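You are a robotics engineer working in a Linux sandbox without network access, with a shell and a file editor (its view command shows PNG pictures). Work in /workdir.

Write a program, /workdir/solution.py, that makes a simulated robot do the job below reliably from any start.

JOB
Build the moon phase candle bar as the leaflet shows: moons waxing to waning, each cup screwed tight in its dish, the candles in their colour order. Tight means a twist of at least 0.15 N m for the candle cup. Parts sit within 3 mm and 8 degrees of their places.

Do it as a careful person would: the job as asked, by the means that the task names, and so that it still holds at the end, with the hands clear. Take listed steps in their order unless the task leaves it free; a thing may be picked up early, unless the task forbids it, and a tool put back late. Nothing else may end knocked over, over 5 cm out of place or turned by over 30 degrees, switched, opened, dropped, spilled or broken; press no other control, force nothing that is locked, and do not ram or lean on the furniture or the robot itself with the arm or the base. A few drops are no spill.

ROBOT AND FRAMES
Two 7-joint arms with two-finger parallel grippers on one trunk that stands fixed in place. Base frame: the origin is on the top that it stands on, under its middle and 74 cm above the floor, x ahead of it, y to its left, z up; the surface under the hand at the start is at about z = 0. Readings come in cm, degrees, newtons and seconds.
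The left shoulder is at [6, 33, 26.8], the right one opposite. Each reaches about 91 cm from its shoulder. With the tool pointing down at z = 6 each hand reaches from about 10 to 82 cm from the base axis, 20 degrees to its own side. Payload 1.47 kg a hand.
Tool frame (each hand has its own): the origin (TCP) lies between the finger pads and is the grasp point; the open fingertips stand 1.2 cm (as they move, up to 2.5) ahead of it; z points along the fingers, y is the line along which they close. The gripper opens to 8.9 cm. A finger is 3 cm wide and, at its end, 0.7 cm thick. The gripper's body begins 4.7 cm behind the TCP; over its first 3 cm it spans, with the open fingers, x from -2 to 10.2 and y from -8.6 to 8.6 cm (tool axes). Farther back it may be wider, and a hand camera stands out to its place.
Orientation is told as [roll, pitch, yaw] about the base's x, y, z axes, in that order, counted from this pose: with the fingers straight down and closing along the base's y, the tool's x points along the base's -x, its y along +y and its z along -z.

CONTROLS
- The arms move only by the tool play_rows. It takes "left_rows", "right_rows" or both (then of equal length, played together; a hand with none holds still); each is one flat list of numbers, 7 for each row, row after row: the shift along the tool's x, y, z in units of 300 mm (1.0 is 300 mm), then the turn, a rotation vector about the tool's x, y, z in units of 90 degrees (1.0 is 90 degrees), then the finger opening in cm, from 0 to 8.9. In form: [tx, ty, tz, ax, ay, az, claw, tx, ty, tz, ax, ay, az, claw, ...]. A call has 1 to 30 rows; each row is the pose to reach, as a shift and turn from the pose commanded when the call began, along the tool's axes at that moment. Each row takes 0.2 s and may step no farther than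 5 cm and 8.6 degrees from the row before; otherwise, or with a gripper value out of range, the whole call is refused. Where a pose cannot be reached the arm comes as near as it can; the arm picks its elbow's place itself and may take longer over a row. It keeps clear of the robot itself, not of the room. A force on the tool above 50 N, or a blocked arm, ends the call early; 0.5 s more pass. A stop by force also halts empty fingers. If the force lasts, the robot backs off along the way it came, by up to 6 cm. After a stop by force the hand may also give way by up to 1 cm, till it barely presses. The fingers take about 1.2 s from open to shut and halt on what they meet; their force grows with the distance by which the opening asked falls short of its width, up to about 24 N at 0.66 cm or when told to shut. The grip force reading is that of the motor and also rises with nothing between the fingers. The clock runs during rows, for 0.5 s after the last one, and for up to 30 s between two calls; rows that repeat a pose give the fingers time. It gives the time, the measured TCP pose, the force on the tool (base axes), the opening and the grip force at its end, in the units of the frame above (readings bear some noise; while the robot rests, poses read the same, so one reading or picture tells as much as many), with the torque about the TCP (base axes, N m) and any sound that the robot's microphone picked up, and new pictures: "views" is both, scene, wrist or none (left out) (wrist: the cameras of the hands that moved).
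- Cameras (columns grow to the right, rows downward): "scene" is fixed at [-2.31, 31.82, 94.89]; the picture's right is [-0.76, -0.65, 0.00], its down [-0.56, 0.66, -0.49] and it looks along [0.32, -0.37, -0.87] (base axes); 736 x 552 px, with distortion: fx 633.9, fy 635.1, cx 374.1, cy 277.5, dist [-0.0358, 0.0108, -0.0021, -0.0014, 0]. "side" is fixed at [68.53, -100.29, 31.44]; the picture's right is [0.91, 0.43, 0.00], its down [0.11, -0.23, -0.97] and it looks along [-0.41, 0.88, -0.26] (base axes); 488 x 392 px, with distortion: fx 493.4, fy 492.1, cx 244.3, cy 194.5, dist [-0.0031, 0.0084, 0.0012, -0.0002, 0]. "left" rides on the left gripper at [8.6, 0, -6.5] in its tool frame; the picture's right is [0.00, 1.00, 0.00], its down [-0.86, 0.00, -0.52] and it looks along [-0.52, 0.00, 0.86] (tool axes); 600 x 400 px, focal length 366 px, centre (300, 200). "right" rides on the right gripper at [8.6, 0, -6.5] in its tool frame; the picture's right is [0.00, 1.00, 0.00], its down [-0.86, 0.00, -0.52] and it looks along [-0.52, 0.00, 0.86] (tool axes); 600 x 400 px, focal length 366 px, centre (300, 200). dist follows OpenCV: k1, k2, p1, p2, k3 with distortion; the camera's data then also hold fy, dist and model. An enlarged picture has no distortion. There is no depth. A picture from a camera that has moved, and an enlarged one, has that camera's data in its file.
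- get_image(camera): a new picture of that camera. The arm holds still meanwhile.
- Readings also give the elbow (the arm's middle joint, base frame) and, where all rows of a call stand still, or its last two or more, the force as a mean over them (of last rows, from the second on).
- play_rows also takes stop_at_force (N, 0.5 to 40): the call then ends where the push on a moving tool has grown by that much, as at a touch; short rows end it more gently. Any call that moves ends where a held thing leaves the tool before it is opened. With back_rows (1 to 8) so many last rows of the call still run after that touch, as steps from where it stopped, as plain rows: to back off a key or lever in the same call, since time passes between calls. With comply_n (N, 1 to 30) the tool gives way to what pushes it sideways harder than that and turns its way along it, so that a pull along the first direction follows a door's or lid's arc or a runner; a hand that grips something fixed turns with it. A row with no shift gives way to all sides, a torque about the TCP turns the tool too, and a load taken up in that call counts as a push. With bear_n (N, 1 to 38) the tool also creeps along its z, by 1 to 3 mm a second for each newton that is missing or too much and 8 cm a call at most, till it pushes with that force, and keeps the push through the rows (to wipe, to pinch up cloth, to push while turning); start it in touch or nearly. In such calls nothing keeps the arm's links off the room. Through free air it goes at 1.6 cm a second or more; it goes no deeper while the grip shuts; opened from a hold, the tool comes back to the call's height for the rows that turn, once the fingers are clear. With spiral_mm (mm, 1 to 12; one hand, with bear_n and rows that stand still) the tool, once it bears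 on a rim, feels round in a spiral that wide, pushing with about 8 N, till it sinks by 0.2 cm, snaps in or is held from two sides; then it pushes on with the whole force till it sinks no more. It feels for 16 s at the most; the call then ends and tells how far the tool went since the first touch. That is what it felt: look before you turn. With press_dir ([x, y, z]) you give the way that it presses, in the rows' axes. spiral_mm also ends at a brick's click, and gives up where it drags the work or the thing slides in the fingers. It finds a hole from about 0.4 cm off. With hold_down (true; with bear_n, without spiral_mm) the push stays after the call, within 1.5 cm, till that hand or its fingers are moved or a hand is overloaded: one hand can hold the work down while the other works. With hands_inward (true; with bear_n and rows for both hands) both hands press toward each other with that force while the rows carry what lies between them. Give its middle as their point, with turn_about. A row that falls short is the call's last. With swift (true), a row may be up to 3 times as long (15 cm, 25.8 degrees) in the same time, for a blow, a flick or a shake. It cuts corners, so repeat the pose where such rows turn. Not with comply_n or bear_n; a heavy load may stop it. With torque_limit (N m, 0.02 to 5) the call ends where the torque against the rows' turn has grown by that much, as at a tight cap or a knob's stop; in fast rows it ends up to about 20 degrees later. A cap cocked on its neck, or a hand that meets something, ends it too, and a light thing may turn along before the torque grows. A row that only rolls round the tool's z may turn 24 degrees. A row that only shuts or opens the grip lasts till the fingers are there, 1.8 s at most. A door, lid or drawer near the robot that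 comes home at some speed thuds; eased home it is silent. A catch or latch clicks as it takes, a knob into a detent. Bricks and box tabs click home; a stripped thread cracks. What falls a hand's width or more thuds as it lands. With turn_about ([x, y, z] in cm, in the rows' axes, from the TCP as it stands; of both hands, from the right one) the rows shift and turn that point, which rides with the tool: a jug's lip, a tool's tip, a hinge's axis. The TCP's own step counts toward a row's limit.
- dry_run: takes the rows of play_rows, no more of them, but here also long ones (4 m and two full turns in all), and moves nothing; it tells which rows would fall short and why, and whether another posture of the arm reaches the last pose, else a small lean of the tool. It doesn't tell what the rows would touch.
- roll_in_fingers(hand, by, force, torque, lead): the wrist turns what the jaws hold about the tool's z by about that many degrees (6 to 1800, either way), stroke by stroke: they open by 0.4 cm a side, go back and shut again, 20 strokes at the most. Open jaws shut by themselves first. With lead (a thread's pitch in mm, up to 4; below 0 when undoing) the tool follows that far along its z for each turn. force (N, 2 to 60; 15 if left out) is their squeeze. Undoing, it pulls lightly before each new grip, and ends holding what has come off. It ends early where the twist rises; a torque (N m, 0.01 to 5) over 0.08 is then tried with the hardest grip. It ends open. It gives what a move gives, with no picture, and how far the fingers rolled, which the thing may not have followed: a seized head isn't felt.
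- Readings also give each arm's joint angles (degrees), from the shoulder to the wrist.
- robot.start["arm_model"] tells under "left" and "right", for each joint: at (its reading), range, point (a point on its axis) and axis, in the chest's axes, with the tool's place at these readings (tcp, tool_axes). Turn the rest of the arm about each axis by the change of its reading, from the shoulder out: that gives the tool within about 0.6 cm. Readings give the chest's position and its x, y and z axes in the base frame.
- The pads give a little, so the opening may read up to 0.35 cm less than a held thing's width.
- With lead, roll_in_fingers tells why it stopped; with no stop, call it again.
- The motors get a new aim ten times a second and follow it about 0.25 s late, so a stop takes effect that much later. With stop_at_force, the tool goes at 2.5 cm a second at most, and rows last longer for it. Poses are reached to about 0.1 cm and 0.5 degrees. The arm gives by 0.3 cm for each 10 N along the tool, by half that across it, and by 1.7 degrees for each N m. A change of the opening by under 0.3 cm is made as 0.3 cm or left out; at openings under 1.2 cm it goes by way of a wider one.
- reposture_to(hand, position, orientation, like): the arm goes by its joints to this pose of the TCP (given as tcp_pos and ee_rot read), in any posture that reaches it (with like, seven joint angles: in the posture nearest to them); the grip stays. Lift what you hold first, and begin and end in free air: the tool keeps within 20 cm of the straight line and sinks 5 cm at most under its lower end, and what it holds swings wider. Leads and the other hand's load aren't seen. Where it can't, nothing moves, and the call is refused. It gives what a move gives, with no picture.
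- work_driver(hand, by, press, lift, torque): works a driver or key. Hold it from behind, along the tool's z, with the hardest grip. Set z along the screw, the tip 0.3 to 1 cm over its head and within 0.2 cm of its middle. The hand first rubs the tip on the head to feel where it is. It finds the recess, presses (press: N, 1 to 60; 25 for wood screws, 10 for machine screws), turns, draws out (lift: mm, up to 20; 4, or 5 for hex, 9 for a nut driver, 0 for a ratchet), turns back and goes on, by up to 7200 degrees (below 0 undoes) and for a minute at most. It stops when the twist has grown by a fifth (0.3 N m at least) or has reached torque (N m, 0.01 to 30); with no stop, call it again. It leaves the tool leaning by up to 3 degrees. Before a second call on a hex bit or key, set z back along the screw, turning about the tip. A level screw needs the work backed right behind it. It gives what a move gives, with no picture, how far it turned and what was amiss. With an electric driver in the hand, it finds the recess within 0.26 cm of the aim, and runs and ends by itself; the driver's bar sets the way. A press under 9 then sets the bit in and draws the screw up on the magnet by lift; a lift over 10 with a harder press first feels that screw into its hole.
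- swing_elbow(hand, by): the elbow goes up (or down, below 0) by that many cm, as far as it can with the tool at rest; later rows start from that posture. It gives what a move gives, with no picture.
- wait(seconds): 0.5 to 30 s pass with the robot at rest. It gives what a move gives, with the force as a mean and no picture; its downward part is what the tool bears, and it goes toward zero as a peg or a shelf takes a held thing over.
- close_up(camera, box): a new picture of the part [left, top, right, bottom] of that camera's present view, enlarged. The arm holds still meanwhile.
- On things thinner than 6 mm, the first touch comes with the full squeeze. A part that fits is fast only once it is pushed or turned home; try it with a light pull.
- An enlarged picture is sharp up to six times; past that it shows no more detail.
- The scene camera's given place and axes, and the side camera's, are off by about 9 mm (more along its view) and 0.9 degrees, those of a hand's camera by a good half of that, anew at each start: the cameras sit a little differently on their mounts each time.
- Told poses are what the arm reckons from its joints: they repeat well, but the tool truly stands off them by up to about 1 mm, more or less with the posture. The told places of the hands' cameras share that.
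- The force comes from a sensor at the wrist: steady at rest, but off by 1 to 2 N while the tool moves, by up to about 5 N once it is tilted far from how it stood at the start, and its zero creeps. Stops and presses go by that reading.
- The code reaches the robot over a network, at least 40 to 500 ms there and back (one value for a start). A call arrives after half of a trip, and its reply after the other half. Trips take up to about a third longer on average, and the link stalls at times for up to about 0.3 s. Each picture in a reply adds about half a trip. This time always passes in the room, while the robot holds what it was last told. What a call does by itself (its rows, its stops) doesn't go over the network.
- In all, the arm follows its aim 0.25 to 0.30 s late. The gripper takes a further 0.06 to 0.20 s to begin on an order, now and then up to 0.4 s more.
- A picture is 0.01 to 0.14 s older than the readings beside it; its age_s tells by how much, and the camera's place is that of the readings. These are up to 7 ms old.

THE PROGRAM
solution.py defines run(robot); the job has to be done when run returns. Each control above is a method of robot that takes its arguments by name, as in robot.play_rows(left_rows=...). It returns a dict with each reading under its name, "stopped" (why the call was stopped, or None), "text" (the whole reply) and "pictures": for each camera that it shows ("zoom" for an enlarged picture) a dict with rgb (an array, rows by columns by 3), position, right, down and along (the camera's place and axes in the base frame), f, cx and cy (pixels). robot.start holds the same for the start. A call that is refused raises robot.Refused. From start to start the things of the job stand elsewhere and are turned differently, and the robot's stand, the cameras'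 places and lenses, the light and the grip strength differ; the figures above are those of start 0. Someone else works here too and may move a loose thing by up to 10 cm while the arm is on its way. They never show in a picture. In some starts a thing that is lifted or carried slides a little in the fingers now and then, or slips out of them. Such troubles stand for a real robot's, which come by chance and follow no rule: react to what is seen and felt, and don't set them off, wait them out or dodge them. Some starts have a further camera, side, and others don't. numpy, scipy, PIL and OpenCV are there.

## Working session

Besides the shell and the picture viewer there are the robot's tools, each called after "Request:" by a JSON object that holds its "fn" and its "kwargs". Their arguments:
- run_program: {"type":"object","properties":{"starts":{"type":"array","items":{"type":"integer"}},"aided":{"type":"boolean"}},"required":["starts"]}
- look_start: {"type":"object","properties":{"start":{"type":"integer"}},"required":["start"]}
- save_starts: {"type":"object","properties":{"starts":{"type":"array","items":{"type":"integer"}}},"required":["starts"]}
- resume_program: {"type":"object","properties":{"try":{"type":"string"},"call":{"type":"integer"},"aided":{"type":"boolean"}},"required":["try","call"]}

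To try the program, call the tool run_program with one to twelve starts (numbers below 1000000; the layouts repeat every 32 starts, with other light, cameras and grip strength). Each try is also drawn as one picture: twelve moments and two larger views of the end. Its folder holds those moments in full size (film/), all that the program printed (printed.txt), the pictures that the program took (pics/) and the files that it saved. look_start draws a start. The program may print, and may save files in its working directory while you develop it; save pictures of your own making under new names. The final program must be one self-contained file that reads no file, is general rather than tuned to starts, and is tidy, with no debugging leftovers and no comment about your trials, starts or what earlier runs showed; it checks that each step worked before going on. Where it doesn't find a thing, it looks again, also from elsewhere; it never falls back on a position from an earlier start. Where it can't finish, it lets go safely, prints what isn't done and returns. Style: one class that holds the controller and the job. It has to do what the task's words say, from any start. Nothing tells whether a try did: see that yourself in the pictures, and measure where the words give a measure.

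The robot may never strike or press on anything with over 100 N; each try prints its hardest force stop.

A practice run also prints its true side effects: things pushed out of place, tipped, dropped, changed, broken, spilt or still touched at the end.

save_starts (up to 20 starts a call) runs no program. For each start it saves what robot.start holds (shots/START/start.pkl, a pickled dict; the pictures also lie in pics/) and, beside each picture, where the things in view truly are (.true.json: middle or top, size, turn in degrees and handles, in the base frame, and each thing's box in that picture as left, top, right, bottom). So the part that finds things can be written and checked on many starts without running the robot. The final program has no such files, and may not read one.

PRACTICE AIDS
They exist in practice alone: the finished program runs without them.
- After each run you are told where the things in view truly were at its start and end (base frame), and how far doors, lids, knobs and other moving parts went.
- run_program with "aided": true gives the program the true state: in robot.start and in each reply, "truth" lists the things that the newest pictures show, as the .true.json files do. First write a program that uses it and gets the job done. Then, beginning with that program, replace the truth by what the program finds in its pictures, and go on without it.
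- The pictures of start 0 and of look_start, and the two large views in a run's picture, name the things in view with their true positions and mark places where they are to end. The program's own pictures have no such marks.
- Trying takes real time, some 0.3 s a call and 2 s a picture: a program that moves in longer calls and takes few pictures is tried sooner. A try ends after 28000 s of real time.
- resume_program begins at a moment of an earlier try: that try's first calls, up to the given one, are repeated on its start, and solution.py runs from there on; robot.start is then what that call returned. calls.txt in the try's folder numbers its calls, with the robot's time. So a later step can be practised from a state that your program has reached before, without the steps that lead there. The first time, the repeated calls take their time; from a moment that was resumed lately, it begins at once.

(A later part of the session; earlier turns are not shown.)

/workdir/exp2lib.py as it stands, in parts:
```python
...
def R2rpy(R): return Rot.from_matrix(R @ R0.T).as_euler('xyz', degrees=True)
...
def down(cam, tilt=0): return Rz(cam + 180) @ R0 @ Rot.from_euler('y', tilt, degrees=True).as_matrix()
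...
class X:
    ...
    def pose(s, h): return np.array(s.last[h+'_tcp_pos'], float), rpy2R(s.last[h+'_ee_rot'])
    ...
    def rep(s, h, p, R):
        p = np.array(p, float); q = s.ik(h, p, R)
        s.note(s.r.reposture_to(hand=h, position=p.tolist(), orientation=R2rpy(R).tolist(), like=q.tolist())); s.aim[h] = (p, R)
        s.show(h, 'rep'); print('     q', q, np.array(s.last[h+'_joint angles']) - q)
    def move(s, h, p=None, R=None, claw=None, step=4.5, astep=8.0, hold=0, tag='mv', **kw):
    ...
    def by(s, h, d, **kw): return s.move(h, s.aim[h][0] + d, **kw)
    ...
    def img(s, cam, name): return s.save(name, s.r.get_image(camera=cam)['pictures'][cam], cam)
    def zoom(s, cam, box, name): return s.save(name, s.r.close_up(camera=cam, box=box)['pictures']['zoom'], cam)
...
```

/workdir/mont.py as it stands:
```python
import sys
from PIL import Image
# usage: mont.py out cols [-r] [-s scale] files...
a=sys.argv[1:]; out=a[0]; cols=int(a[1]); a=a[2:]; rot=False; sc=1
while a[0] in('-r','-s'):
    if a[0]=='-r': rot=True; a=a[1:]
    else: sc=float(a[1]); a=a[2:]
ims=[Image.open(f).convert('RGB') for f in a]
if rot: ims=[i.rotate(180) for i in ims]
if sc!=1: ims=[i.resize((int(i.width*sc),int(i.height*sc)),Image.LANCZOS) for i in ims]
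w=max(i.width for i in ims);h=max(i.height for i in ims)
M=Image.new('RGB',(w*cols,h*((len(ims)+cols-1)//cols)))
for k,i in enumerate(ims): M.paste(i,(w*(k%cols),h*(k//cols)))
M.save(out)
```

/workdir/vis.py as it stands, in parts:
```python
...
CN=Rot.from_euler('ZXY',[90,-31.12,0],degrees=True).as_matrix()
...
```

View /workdir/tmp/m.png

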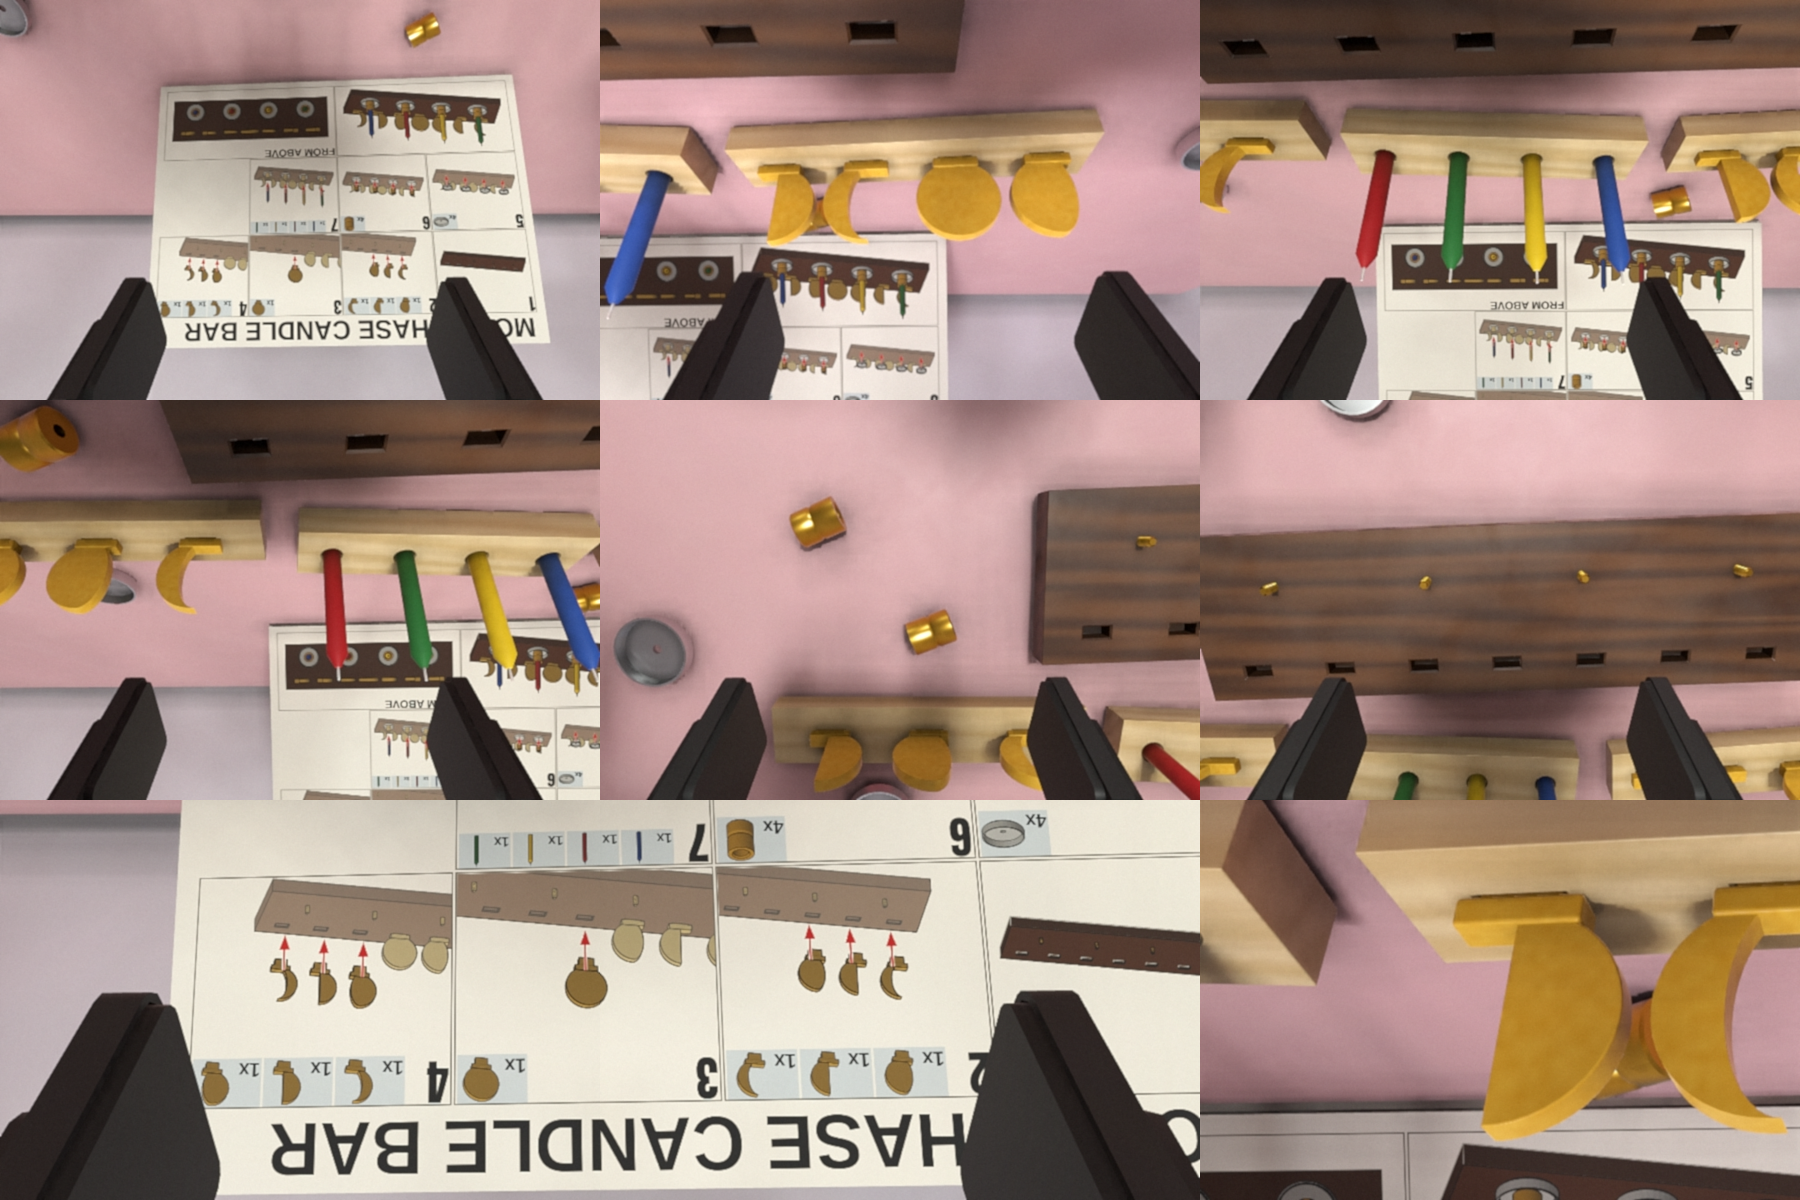

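View /workdir/tmp/m2.png

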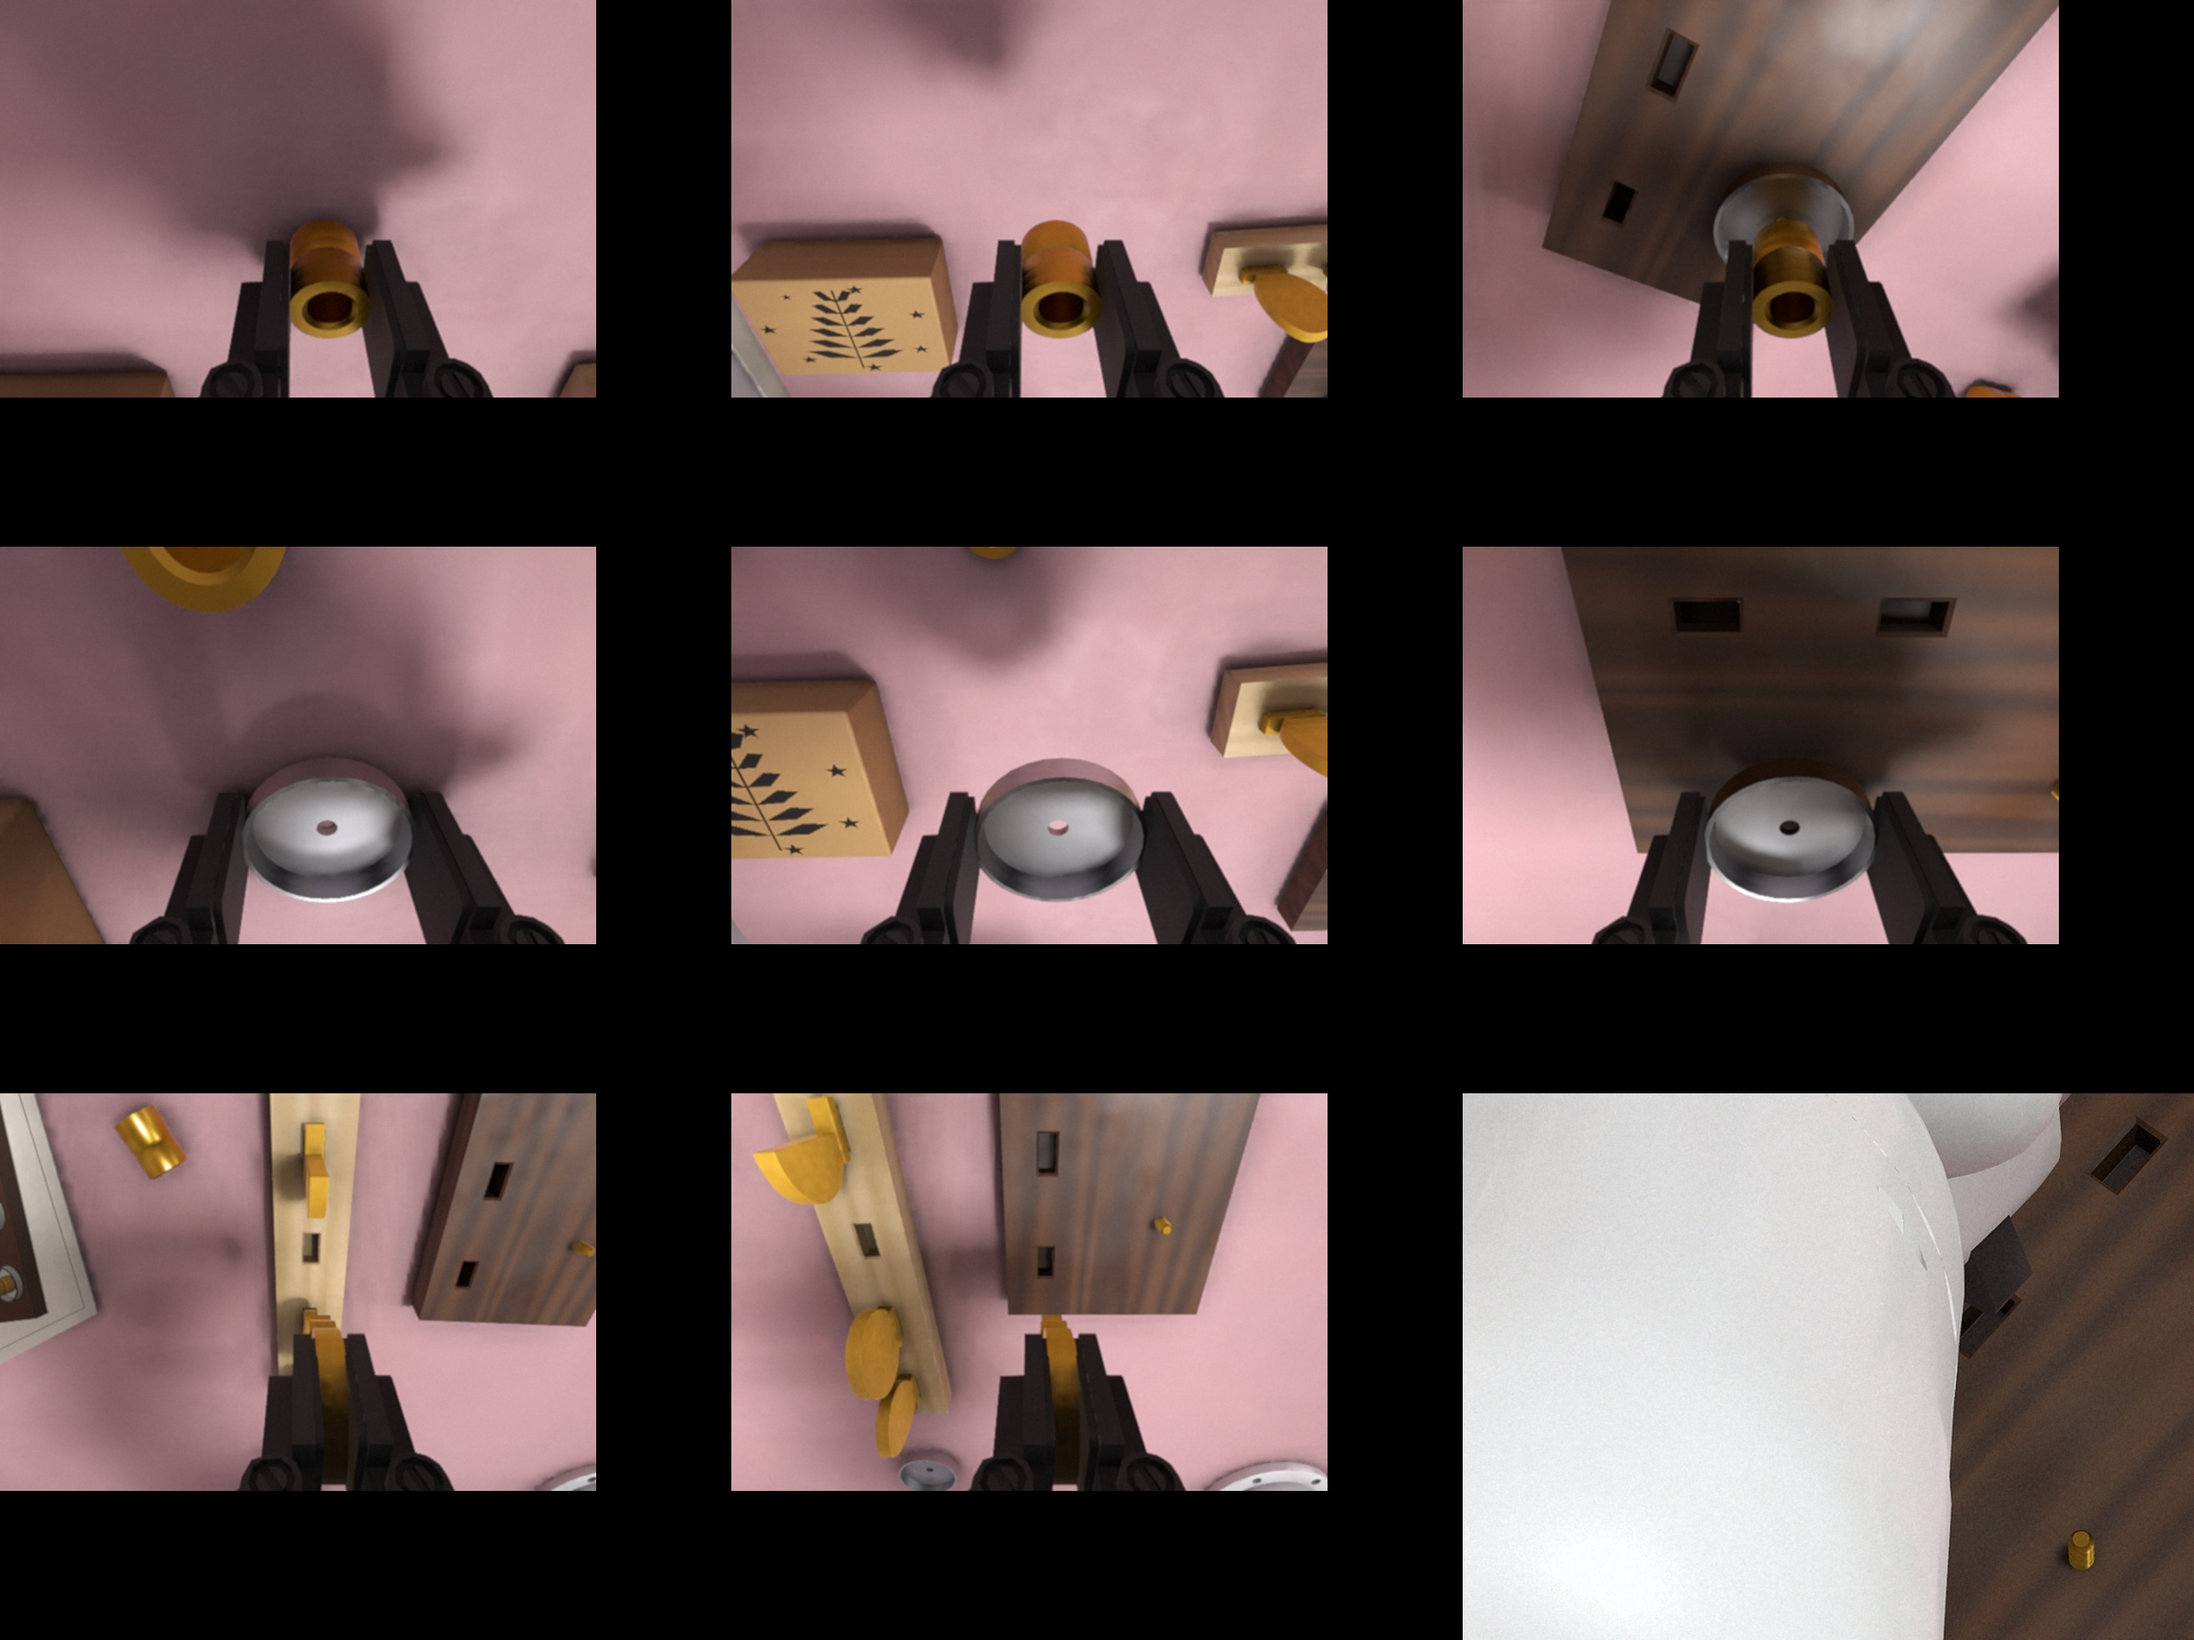

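```bash
cd /workdir; tail -5 runs/012_start0/calls.txt; cat exp2lib.py > solution.py; cat >> solution.py <<'EOF'
def run(robot):
    x = X(robot); h = 'left'
    s, Rs = x.pose(h); s = s*[1,1,0]; print(s, R2rpy(Rs))
    x.by(h, [0,0,6], tag=''); x.img(h, 'a0')
    x.by(h, [0,0,8], tag=''); x.img(h, 'a1')
    c = np.array([39.8, -18.8, 0])
    x.rep('right', [20,-65,35], down(-70))
    x.rep(h, c + 18*UP, down(-90+180*0)); x.move(h, claw=3.2, tag=''); x.img(h, 'a2')
    x.move(h, c + 9*UP, tag=''); x.img(h, 'a3'); x.move(h, claw=0, tag='shut'); x.img(h, 'a4')
    x.by(h, [0, 0, 3], stop_at_force=5, tag='lift'); x.by(h, [0, 0, 10], tag=''); x.img(h, 'a5'); x.zoom(h, [240,120,390,220], 'a5z')
    x.rep(h, s + 20*UP, down(-60)); x.move(h, s + 14.6*UP, tag=''); x.img(h, 'a6')
    for i in range(12):
        r = x.by(h, [0,0,-.25], stop_at_force=8, hold=2, tag='in')
        if r['stopped']: break
    x.img(h, 'a7'); x.zoom('side', [200, 140, 320, 240], 'b0')
    x.move(h, claw=3.5, tag='open'); x.by(h, [0,0,8]); x.img(h, 'a8')
    x.zoom('side', [200, 140, 320, 240], 'b1')
EOF
```

```text
88 182.8 s close_up
89 216.0 s roll_in_fingers
90 216.3 s close_up
91 228.5 s roll_in_fingers
92 228.8 s close_up
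```

Request:
{"fn": "resume_program", "kwargs": {"try": "012_start0", "call": 92}}

```text
start 0: the program ran to its end; ended at 270 s after 37 calls; force stops 0; side effects: none; picture: runs/013_start0/film.png
truly, at the start (base frame, cm): candle bar middle [26.5, -11.5, 1.7], turned -88.0 degrees; crescent moon middle [39.4, 4.6, 4.1], turned -85.0 degrees; half moon middle [38.5, -46.5, 4.1], turned 90.0 degrees; gibbous moon middle [38.5, 15.8, 4.1], turned -85.0 degrees; full moon middle [38.9, 10.7, 4.1], turned -85.0 degrees; gibbous moon middle [38.5, -40.6, 4.1], turned -90.0 degrees; half moon middle [39.8, 0.1, 4.1], turned 95.0 degrees; crescent moon middle [38.5, -33.6, 4.1], turned -90.0 degrees; drip dish middle [38.8, 28.7, 0.6], turned -113.0 degrees; drip dish middle [11.7, -20.6, 0.6], turned -16.0 degrees; drip dish middle [46.4, -43.7, 0.6], turned 52.0 degrees; drip dish middle [32.5, -60.0, 0.6], turned 168.0 degrees; chime candle middle [39.8, -18.8, 5.6], turned -92.0 degrees; chime candle middle [40.0, -13.6, 5.6], turned -92.0 degrees; chime candle middle [39.5, -24.0, 5.6], turned -92.0 degrees; chime candle middle [40.2, -8.4, 5.6], turned -92.0 degrees
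truly, at the end (base frame, cm): candle bar middle [26.0, -10.4, 1.7], turned -87.0 degrees; crescent moon middle [39.4, 4.6, 4.1], turned -85.0 degrees; half moon middle [38.5, -46.5, 4.1], turned 90.0 degrees; gibbous moon middle [38.5, 15.8, 4.1], turned -85.0 degrees; full moon middle [38.9, 10.7, 4.1], turned -85.0 degrees; gibbous moon middle [38.5, -40.6, 4.1], turned -90.0 degrees; half moon middle [39.8, 0.1, 4.1], turned 95.0 degrees; crescent moon middle [38.5, -33.6, 4.1], turned -90.0 degrees; drip dish middle [22.9, 4.4, 2.7], turned -108.0 degrees; drip dish middle [11.7, -20.6, 0.6], turned -16.0 degrees; drip dish middle [46.4, -43.7, 0.6], turned 52.0 degrees; drip dish middle [32.5, -60.0, 0.6], turned 168.0 degrees; chime candle middle [22.9, 4.5, 8.9], turned -63.0 degrees; chime candle middle [40.0, -13.6, 5.6], turned -92.0 degrees; chime candle middle [39.5, -24.0, 5.6], turned -92.0 degrees; chime candle middle [40.2, -8.4, 5.6], turned -92.0 degrees
 [ 0.01  0.02 -0.04] [ 0.1 -0.1  0.1] F [0.0, 0.8, 0.0] T [-0.09, 0.03, -0.01] w 3.49 0.0  
     q [ 56.87  31.37  -0.    81.91  -0.01  66.73 -33.13] [-0.57  0.03  0.9   0.09 -0.59 -0.03  0.53]
shut t 240.6 [ 39.74 -18.82   9.  ] err [-0.06 -0.02  0.  ] [0.1 0.  0.1] F [0.5, 0.1, 0.1] T [-0.03, 0.07, -0.01] w 1.28 23.8  
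lift t 243.0 [ 39.76 -18.82  12.03] err [-0.04 -0.02  0.03] [0.1 0.  0.1] F [0.1, 0.0, -0.2] T [0.0, 0.02, -0.01] w 1.28 23.9  
rep t 247.5 [22.92  4.46 19.99] err [ 0.02  0.01 -0.01] [ 0.14 -0.04 -0.2 ] F [0.5, 0.0, 0.0] T [-0.01, 0.08, -0.02] w 1.28 23.9  
     q [ 59.37 -25.38  -0.   146.12  -0.01  59.26  -0.63] [-0.97 -0.02  1.   -0.02  0.31  0.04 -0.47]
in t 250.5 [22.9   4.41 14.35] err [ 0.   -0.04  0.  ] [ 0.14 -0.04 -0.2 ] F [0.2, 0.2, 0.0] T [-0.04, 0.03, -0.01] w 1.28 23.6  
in t 251.8 [22.91  4.41 14.12] err [ 0.01 -0.04  0.02] [ 0.14 -0.04 -0.2 ] F [0.2, 0.1, 0.0] T [-0.02, 0.04, -0.01] w 1.28 24.0  
in t 253.2 [22.91  4.4  13.86] err [ 0.01 -0.05  0.01] [ 0.14 -0.04 -0.2 ] F [0.4, 0.2, 0.1] T [-0.03, 0.08, -0.01] w 1.28 23.6  
in t 254.6 [22.88  4.4  13.68] err [-0.02 -0.05  0.08] [ 0.14 -0.04 -0.2 ] F [0.3, 0.0, 0.0] T [0.01, 0.04, -0.01] w 1.28 24.2  
in t 256.0 [22.88  4.42 13.31] err [-0.02 -0.03 -0.04] [ 0.27 -0.07 -0.2 ] F [0.0, 0.6, -0.2] T [0.07, 0.07, -0.01] w 1.28 23.9  
in t 257.4 [22.9   4.44 13.1 ] err [ 0.   -0.01  0.  ] [ 0.19 -0.12 -0.2 ] F [0.2, 0.5, 0.1] T [0.0, 0.05, -0.02] w 1.28 23.3  
in t 258.8 [22.89  4.45 12.85] err [-0.01  0.    0.  ] [ 0.14 -0.04 -0.2 ] F [0.1, 0.2, 0.2] T [0.02, 0.03, -0.02] w 1.28 23.8  
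in t 260.1 [22.88  4.45 12.63] err [-0.02  0.    0.03] [ 0.14 -0.04 -0.2 ] F [0.2, 0.2, 0.0] T [-0.03, 0.05, -0.02] w 1.28 24.0  
in t 261.5 [22.88  4.46 12.37] err [-0.02  0.01  0.02] [ 0.14 -0.04 -0.2 ] F [0.3, 0.1, 0.1] T [-0.02, 0.05, -0.02] w 1.28 24.0  
in t 262.9 [22.9   4.42 12.28] err [ 0.   -0.03  0.18] [ 0.22  0.01 -0.2 ] F [-0.4, 1.4, 4.2] T [0.07, 0.1, -0.02] w 1.28 24.0  
in t 264.3 [22.92  4.38 12.28] err [ 0.02 -0.07  0.43] [ 0.31  0.06 -0.2 ] F [-1.4, 3.1, 9.2] T [0.15, 0.15, -0.02] w 1.28 23.7  
in t 265.7 [22.96  4.28 12.26] err [ 0.06 -0.17  0.66] [ 0.1  -0.17 -0.2 ] F [-1.7, 3.7, 14.5] T [0.19, 0.13, -0.03] w 1.28 23.6  
open t 268.3 [22.97  4.27 12.27] err [ 0.07 -0.18  0.67] [ 0.14 -0.04 -0.2 ] F [0.4, 0.1, 0.1] T [-0.01, 0.05, -0.01] w 3.49 0.1  
mv t 269.5 [22.88  4.44 19.58] err [-0.02 -0.01 -0.02] [ 0.05 -0.09 -0.2 ] F [0.3, 0.3, 0.0] T [-0.04, 0.03, -0.02] w 3.49 0.2
```

```bash
cd /workdir; python mont.py tmp/m.png 3 runs/013_start0/{a0,a1,a2,a3,a4,a5,a5z,a6,a7,a8,b0,b1}.png
```

```text
(no output)
```

View /workdir/tmp/m.png

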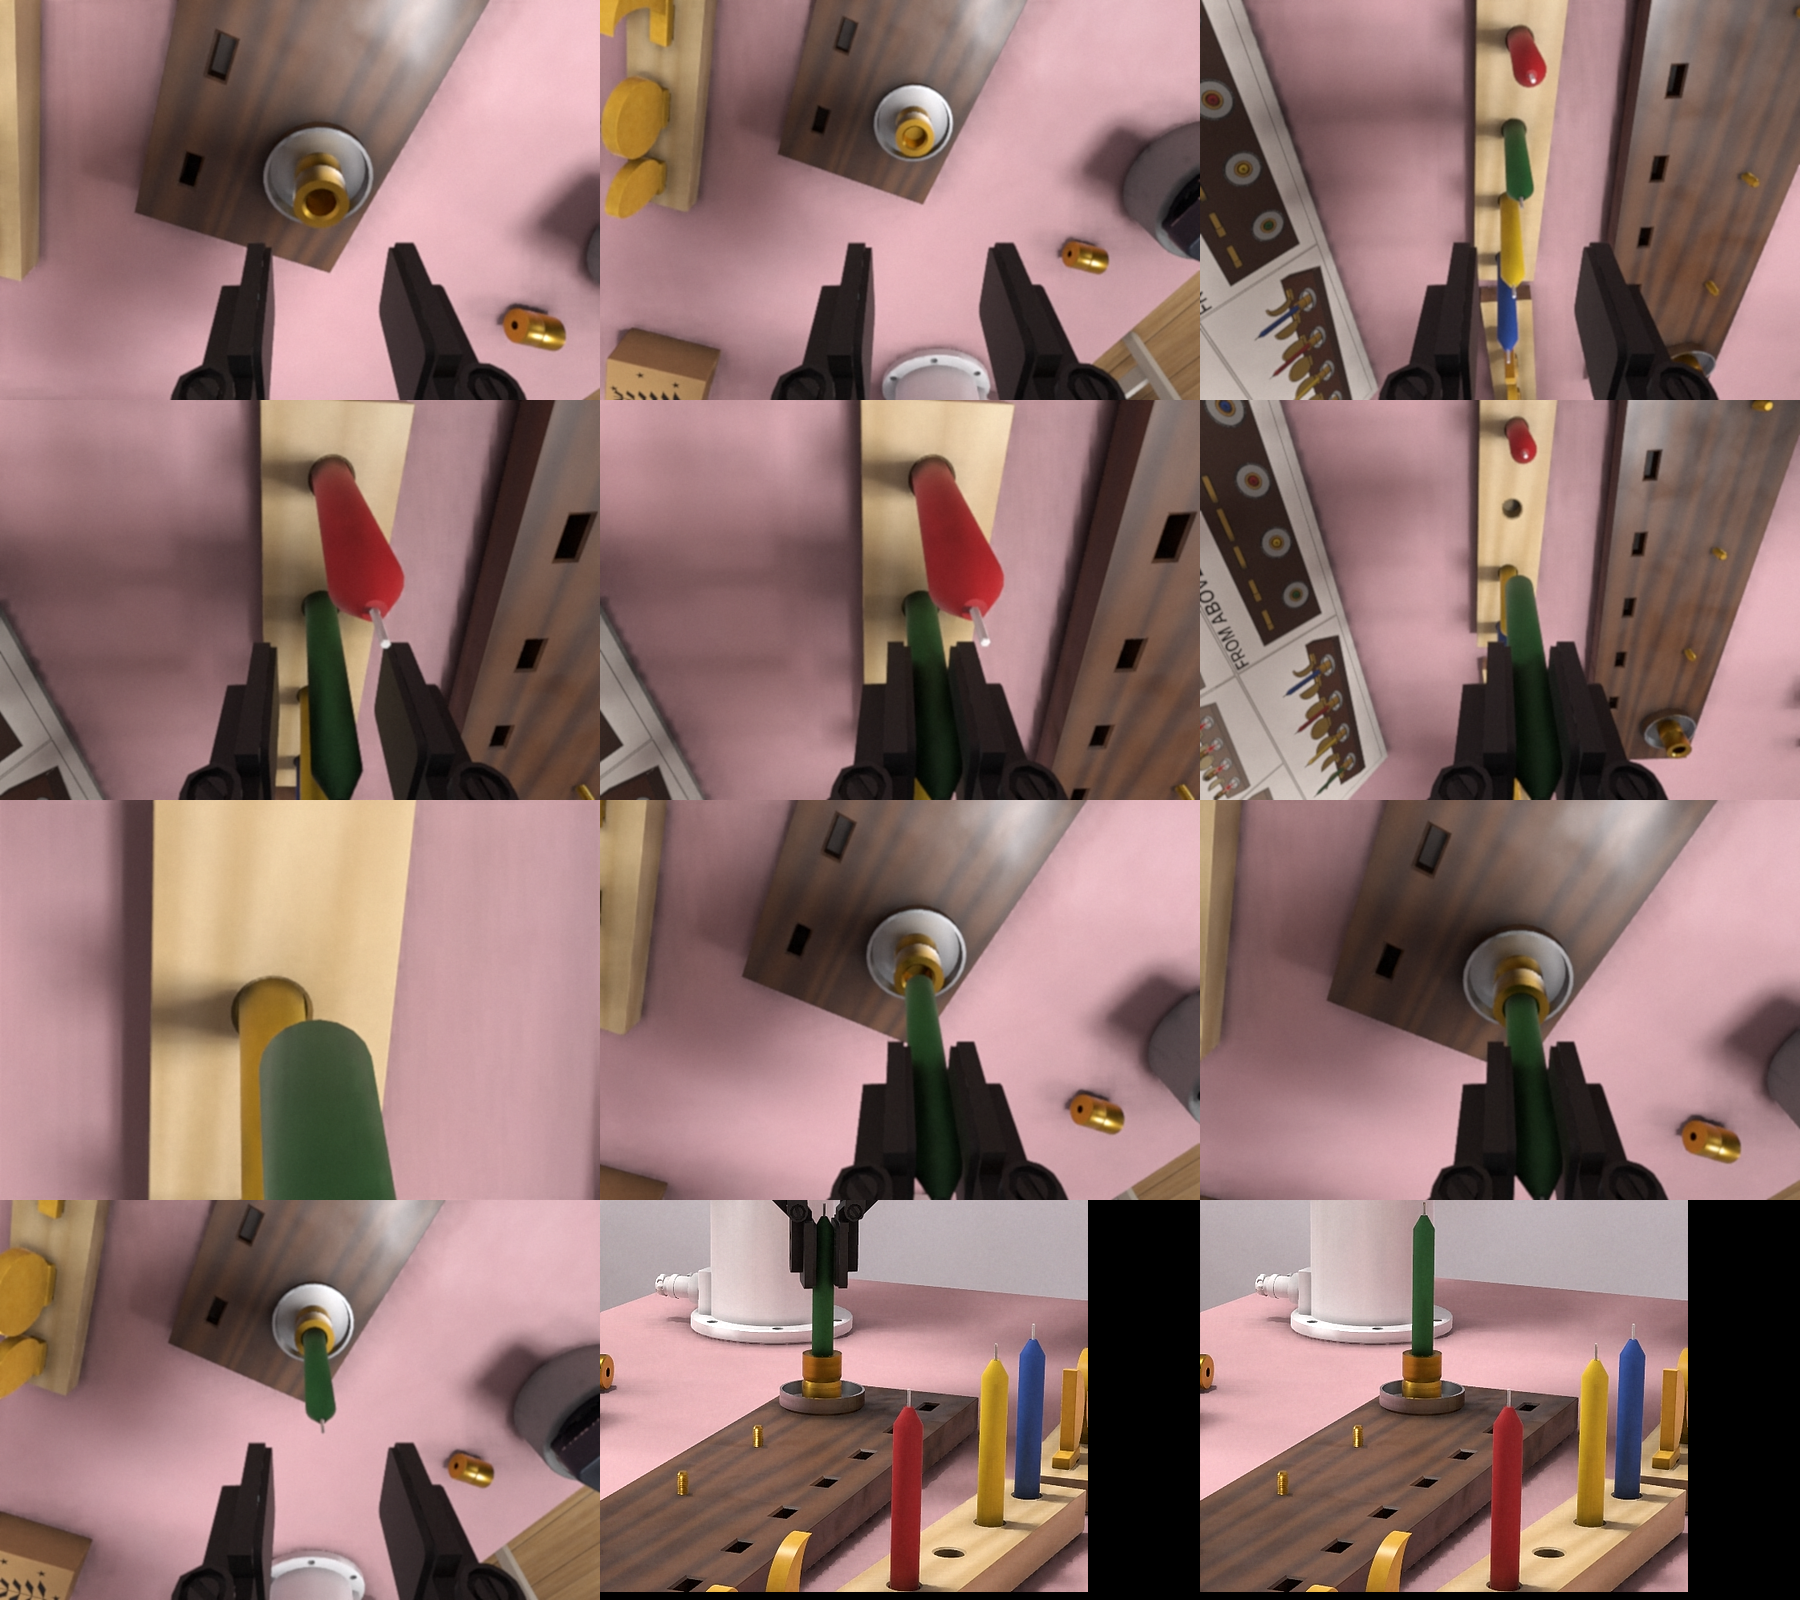

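```bash
cd /workdir; cat > truth.py <<'EOF'
import json, numpy as np, glob
def truth(s):
    T={}
    for f in glob.glob(f'/workdir/shots/{s%32}/pics/*.true.json'):
        for t in json.load(open(f))['things']: T[(t['name'],tuple(t['centre']))]=t
    return list(T.values())
EOF
python -c "
from truth import *
C={'L':np.array([6,33]),'R':np.array([6,-33])}
for s in range(22):
    T=truth(s); b=[t for t in T if t['name']=='candle bar'][0]; a=np.radians(b['yaw']); R=np.array([[np.cos(a),-np.sin(a)],[np.sin(a),np.cos(a)]])
    c=np.array(b['centre'][:2])+R@[0,.2]
    P=[c+R@[(i-3)*5.8,3.4] for i in (0,3,6)]+[c+R@[(i-1.5)*10,-2.6] for i in range(4)]
    d=lambda p:'%2.0f/%2.0f'%tuple(np.linalg.norm(p-C[k]) for k in 'LR')
    print(s,b['centre'][:2],b['yaw'],' '.join(d(p) for p in P),'| cand',' '.join(d(np.array(t['centre'][:2])) for t in T if 'chime' in t['name']),'| n',len(T), 'minx %.0f'%min(p[0] for p in P))
"; grep -A1 roll runs/012_start0/printed.txt | cut -c1-250; grep -B1 -A1 ' q ' runs/012_start0/printed.txt | tail -3 | cut -c1-200
```

```text
0 [26.5, -11.5] -88.0 36/46 50/32 67/25 34/40 43/32 53/25 62/20 | cand 62/37 58/39 66/35 54/42 | n 16 minx 24
1 [27.2, 15.2] -88.0 24/70 30/54 43/40 19/66 23/56 30/47 38/38 | cand 43/59 40/63 47/56 37/66 | n 16 minx 24
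2 [15.0, -4.6] 99.0 56/13 39/28 21/45 54/20 44/27 34/35 24/45 | cand 54/41 51/45 58/38 48/49 | n 16 minx 9
3 [15.1, -4.9] 89.0 55/12 38/29 21/46 54/17 44/26 35/35 26/45 | cand 53/29 48/33 57/26 44/37 | n 16 minx 11
4 [26.4, 25.4] -89.0 26/79 25/63 35/48 19/75 18/66 22/56 29/47 | cand 37/67 36/71 39/63 36/76 | n 16 minx 24
5 [26.3, -17.4] -91.0 41/41 56/29 72/24 40/36 49/27 58/21 68/18 | cand 62/40 58/42 67/40 53/44 | n 16 minx 24
6 [23.0, -19.9] -89.0 41/37 57/24 73/21 41/32 50/23 60/17 70/15 | cand 64/32 60/35 68/30 56/38 | n 16 minx 20
7 [27.8, -12.4] -92.0 38/46 52/33 68/25 36/41 45/32 54/25 63/20 | cand 61/41 57/43 66/40 53/46 | n 16 minx 25
8 [27.2, -2.4] -91.0 31/54 43/39 58/28 28/49 36/40 44/32 54/24 | cand 54/42 49/45 58/39 45/48 | n 16 minx 25
9 [27.1, -5.9] -90.0 33/51 46/37 61/27 30/46 39/37 48/29 57/22 | cand 55/44 51/47 59/41 48/50 | n 16 minx 25
10 [25.5, -25.8] -90.0 47/34 63/24 80/25 47/28 56/21 66/17 76/19 | cand 72/36 67/37 76/35 63/39 | n 16 minx 23
11 [18.5, -0.2] -71.0 19/51 36/38 53/28 21/47 30/38 40/30 50/23 | cand 51/39 47/43 54/36 44/48 | n 16 minx 11
12 [25.8, -26.6] -89.0 48/33 64/24 81/26 48/27 57/21 67/18 77/20 | cand 71/34 67/35 76/34 62/37 | n 16 minx 23
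13 [23.3, -30.9] -89.0 51/28 67/21 84/26 51/22 61/16 71/15 80/20 | cand 72/31 68/32 77/31 63/34 | n 16 minx 21
14 [24.6, -9.8] -89.0 33/46 48/32 64/23 32/41 41/32 51/24 60/18 | cand 54/37 50/41 58/34 46/44 | n 16 minx 22
15 [27.3, 8.0] -88.0 25/63 35/48 49/35 21/59 27/50 36/41 45/32 | cand 46/50 42/53 50/47 38/56 | n 16 minx 24
16 [23.7, 13.4] -91.0 22/67 29/51 43/36 16/63 21/54 29/44 38/35 | cand 37/57 34/61 41/53 32/65 | n 16 minx 21
17 [27.1, -7.6] -89.0 34/49 47/35 63/26 32/44 40/36 49/28 59/22 | cand 67/35 62/37 71/34 58/39 | n 16 minx 24
18 [27.1, 11.6] -91.0 25/67 33/51 46/36 20/63 25/53 32/44 41/35 | cand 39/54 36/58 43/50 34/62 | n 16 minx 24
19 [22.7, -24.5] -89.0 45/33 61/22 78/22 45/27 54/20 64/15 74/16 | cand 61/31 56/33 66/30 52/36 | n 16 minx 20
20 [27.3, -15.0] -91.0 40/43 54/31 70/25 38/38 47/30 56/23 66/19 | cand 62/39 58/42 66/36 55/46 | n 16 minx 25
21 [26.7, -15.2] -91.0 39/43 54/30 70/24 38/38 47/29 56/22 66/18 | cand 61/38 59/42 64/34 56/46 | n 16 minx 24
roll t 154.4 [22.82  4.44  6.61] err [-0.21  0.08 -0.02] [ 0.39 -0.31 -0.1 ] F [0.3, 0.2, 0.1] T [-0.03, 0.04, -0.01] w 3.49 0.1  ['fingers rolled: 360.0', 'strokes: 3']
[56.4, -8.1, 3.4, 157.0, 0.1, 30.7, -122.5]
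roll t 182.6 [22.85  4.44  6.54] err [-0.18  0.08 -0.09] [ 0.08 -0.4  -0.4 ] F [0.1, 0.1, 0.1] T [-0.03, 0.02, -0.01] w 3.49 0.0  ['fingers rolled: 360.0', 'strokes: 3']
[51.9, -8.2, 8.0, 157.3, 1.7, 30.2, -124.0]
roll t 216.0 [22.89  4.46  6.44] err [-0.14  0.1  -0.19] [ -0.8    0.96 117.39] F [0.4, 0.1, 0.3] T [-0.01, 0.05, -0.02] w 3.49 0.1 the twist at the wrist rose to the torque asked for ['fingers rolled: 235.0', 'strokes: 4', 'stopped: the twist at the
[37.5, -8.7, 23.1, 157.4, 6.5, 29.9, -9.9]
roll t 228.5 [22.9   4.45  6.42] err [-0.13  0.09 -0.21] [ -0.83   1.13 116.79] F [0.3, 0.1, 0.1] T [-0.01, 0.05, -0.01] w 3.49 0.1 the twist at the wrist rose to the torque asked for ['fingers rolled: 0.0', 'strokes: 2', 'stopped: the twist at the w
[37.5, -8.6, 23.1, 157.4, 6.7, 29.8, -10.7]
rep t 103.9 [23.55  3.4  14.19] err [-0.08 -0.01 -0.01] [-0.04 -0.14  0.  ] F [0.6, -0.2, -0.5] T [0.0, 0.1, -0.01] w 2.36 23.8  
     q [ 59.2  -17.14  -0.   149.72  -0.01  47.42  -0.79] [-0.6  -0.16  0.8   0.18  0.11 -0.12  0.09]
cup t 107.0 [23.59  3.44  6.74] err [-0.04  0.03  0.54] [-0.12 -0.19  0.1 ] F [0.2, -0.3, 0.3] T [0.01, -0.02, 0.02] w 2.36 23.7 stopped in row 1 (left hand): the force on the tool changed by as much 
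```

```bash
mkdir -p /workdir/src; cd /workdir; cat > src/a_head.py <<'EOF'
"""Builds the moon phase candle bar: seven moons, four dishes, four cups and four candles.

Lengths are in cm and angles in degrees. A pose is a 4 x 4 matrix in the robot's base frame.
Everything is found with the two hand cameras, whose mounts are calibrated on the bar first.
"""
from types import SimpleNamespace

import cv2
import numpy as np
from scipy.optimize import least_squares
from scipy.spatial.transform import Rotation

HANDS = ('left', 'right')
UP = np.array([0.0, 0.0, 1.0])
TOOL_DOWN = np.diag([-1.0, 1.0, -1.0, 1.0])


def shift(x=0.0, y=0.0, z=0.0):
    pose = np.eye(4)
    pose[:3, 3] = x, y, z
    return pose


def turn(x=0.0, y=0.0, z=0.0):
    pose = np.eye(4)
    pose[:3, :3] = Rotation.from_rotvec([x, y, z], degrees=True).as_matrix()
    return pose


def apply(pose, points):
    return np.asarray(points, float) @ pose[:3, :3].T + pose[:3, 3]


def inverse(pose):
    return np.linalg.inv(pose)


def rotvec(pose):
    return Rotation.from_matrix(pose[..., :3, :3]).as_rotvec(degrees=True)


def bearing(vector):
    return np.degrees(np.arctan2(vector[..., 1], vector[..., 0]))


def wrap(angle):
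    return (angle + 180) % 360 - 180


def hand_pose(point, azimuth, tilt=0.0):
    """Fingers down at the point, the camera on the side of the azimuth and raised by the tilt."""
    return shift(*point) @ turn(z=azimuth + 180) @ TOOL_DOWN @ turn(y=tilt)


def fingertip(opening):
    """How far the fingertips stand ahead of the TCP."""
    return np.sqrt(30.25 - (opening / 2 - 0.9) ** 2) - 3.0


CAMERA_MOUNT = shift(8.62, 0, -6.46) @ turn(z=90) @ turn(x=-31.12)
EOF
cat > tmp/k.py <<'EOF'
exec(open('src/a_head.py').read())
import pickle,time
np.set_printoptions(precision=1,suppress=True,linewidth=200)
from vis import CN
print(abs(CAMERA_MOUNT[:3,:3]-CN).max())
st=pickle.load(open('shots/0/start.pkl','rb'))
m=st['arm_model']['right']; axis=np.array(m['axis']); axis/=np.linalg.norm(axis,axis=1)[:,None]; pt=np.array(m['point'])+[0,0,26.8]
tool=np.eye(4); tool[:3,:3]=np.array(m['tool_axes']).T; tool[:3,3]=np.array(m['tcp'])+[0,0,26.8]; lim=np.array(m['range'])
def fk(q):
    n=len(q); R=np.tile(np.eye(3),(n,1,1)); t=np.zeros((n,3)); A=[];P=[]
    for i in range(7):
        A.append(R@axis[i]); P.append(R@pt[i]+t); R=R@Rotation.from_rotvec(np.radians(q[:,i]-m['at'][i])[:,None]*axis[i]).as_matrix(); t=P[-1]-R@pt[i]
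    T=np.tile(np.eye(4),(n,1,1)); T[:,:3,:3]=R; T[:,:3,3]=t
    return T@tool,np.stack(A,1),np.stack(P,1)
def ik(G,seed):
    q=seed.copy()
    for it in range(40):
        T,A,P=fk(q); e=np.c_[G[:,:3,3]-T[:,:3,3],25*np.radians(rotvec(G@T.transpose(0,2,1)))]
        J=np.concatenate([np.cross(A,T[:,None,:3,3]-P),25*A],2)
        inside=np.clip(q,lim[:,0]+12,lim[:,1]-12); out=(inside!=q)
        w=np.array([0,0,1.,0,.3,0,0])*(1 if it<30 else 0)
        H=J@J.transpose(0,2,1)+np.eye(7)*(1+w+300*out)[:,None]
        g=(J@e[...,None])[...,0]+np.radians(w*(seed-q)+300*(inside-q))
        d=np.degrees(np.linalg.solve(H,g[...,None])[...,0]); q=q+d*np.minimum(1,15/(abs(d).max(1,keepdims=True)+1e-9))
    return q,np.linalg.norm(e,axis=1),P
for r in [12,15,18,21,24,28,40,65,70,73]:
    G=[];S=[]
    for b in [0,70,130]:
        G.append(hand_pose([6+r,-33,6.5],0)); S.append([0,-10,0,130,b,40,wrap(-b)])
    q,e,P=ik(np.array(G),np.array(S,float))
    for a,b,c in zip(q,e,P): print(r,a,'%.2f'%b,'elbow',c[3]-[6,-33,0],'wrist',c[4]-[6,-33,0])
EOF
python tmp/k.py
```

```text
2.2204460492503136e-16
12 [   8.6 -103.4 -101.   169.   -57.5  104.    39.5] 0.03 elbow [-27.2  -9.3  19.2] wrist [  6.4 -18.3  23.9]
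12 [-121.5 -104.1   85.1  169.    67.4  144.4  -79. ] 0.03 elbow [19.4 21.6 20.2] wrist [ 15.2 -12.1  29.1]
12 [ 20.1  -8.5  43.1 169.9 155.3 -35.7 -57.8] 0.24 elbow [-1.4  3.  56.4] wrist [ 8.6 17.  25.8]
15 [  22.  -104.   -95.7  169.   -61.    99.4   48.8] 0.02 elbow [-24.3 -15.4  19.2] wrist [ 10.2 -16.7  25.6]
15 [-108.1 -103.5   79.1  169.    73.   138.8  -64.1] 0.02 elbow [13.8 25.7 21. ] wrist [17.5 -7.7 31. ]
15 [ 21.1 -11.   31.1 169.2 150.3 -32.3 -75.8] 0.08 elbow [-1.9  2.  56.4] wrist [11.9 15.4 27.1]
18 [-85.6 -60.7  67.5 169.   64.6  92.8 -44.2] 0.02 elbow [ 2.9 24.8 43. ] wrist [18.3 -4.7 31.9]
18 [ -94.5 -104.    75.7  169.    78.   130.5  -51.1] 0.02 elbow [ 7.3 28.3 21. ] wrist [18.6 -3.1 32.1]
18 [ 51.4  -7.1  -0.6 168.6 135.8 -33.8 -75.1] 0.01 elbow [ 1.1  1.2 56.5] wrist [12.5 15.4 26.5]
21 [-36.9 -25.   22.5 169.1  36.   54.1 -17.3] 0.02 elbow [-5.2  6.3 55.4] wrist [18.4 -4.6 31.8]
21 [-78.1 -92.   74.1 169.   78.3 107.7 -39.6] 0.01 elbow [-1.1 29.7 27.3] wrist [18.8  1.2 32.2]
21 [ 41.1  -6.2  -0.5 164.4 134.4 -30.8 -88.6] 0.01 elbow [ 1.6  1.3 56.5] wrist [16.7 14.3 27.6]
24 [-12.  -22.9   4.6 169.   21.2  41.5  -2.3] 0.01 elbow [-6.4  1.7 55.8] wrist [18.8 -2.4 31.7]
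24 [-52.7 -42.1  57.3 169.   54.8  54.  -22.5] 0.01 elbow [-7.1 16.6 50.5] wrist [18.8  2.2 31.7]
24 [ 34.3  -3.3  -0.3 159.6 133.7 -28.8 -97.7] 0.01 elbow [ 3.   2.  56.4] wrist [20.3 13.7 28.1]
28 [ -0.  -19.6  -0.2 168.4   1.1  29.   14. ] 0.01 elbow [-4.9 -0.  56.2] wrist [19.5 -0.1 30.9]
28 [-10.8 -20.4  13.5 168.9   8.6  28.5   8.3] 0.01 elbow [-5.1  2.2 56. ] wrist [19.2  0.9 30.8]
28 [  29.7    1.3   -0.1  153.9  130.3  -27.4 -103.5] 0.01 elbow [ 5.1  2.9 56. ] wrist [23.7 13.5 28.1]
40 [ -0.1   3.5   0.  143.8   0.4  31.9   5.1] 0.00 elbow [ 7.1 -0.  55.7] wrist [32.1 -0.  31.1]
40 [  2.5   2.4  -1.9 146.1  -4.7  28.1   7. ] 0.00 elbow [ 6.5  0.1 55.9] wrist [31.   0.3 30.7]
40 [  17.6   15.1    0.8  132.3  133.4  -25.1 -131.3] 0.01 elbow [12.1  3.9 53.7] wrist [35.8 11.8 29.1]
65 [ 0.8 43.2 -0.4 82.6 -1.7 51.3 -3. ] 0.00 elbow [23.9  0.3 44.6] wrist [56.2  0.5 30.8]
65 [ 15.1  41.3 -17.5  90.   10.7  42.5 -16.7] 0.00 elbow [22.7  4.5 45.5] wrist [54.   2.3 29.8]
65 [   5.3   46.9    5.9   79.5  138.2  -27.2 -163. ] 0.01 elbow [24.8  2.8 43. ] wrist [56.4  9.1 29.1]
70 [ 0.8 54.8 -0.5 62.3 -1.6 59.6 -4.6] 0.00 elbow [27.   0.3 39.4] wrist [61.   0.6 30.7]
70 [ 12.8  51.1 -17.7  73.   12.6  49.1 -18.8] 0.00 elbow [25.7  4.2 41.3] wrist [58.7  2.2 29.6]
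70 [  10.1   51.    -0.4   76.2  128.4  -19.  -153.1] 0.01 elbow [25.7  4.6 41.1] wrist [57.2 10.  26.6]
73 [ 0.7 65.9 -0.5 42.2 -1.5 68.2 -5.6] 0.00 elbow [28.9  0.3 34. ] wrist [63.9  0.6 30.7]
73 [ 10.5  58.9 -17.6  58.7  13.4  55.3 -19.2] 0.00 elbow [27.5  3.5 37.6] wrist [61.7  2.1 29.6]
73 [ 27.7  53.2 -25.6  89.8  71.6   0.9 -83.7] 0.01 elbow [24.3 10.2 40.6] wrist [53.2  8.7 20.6]
```

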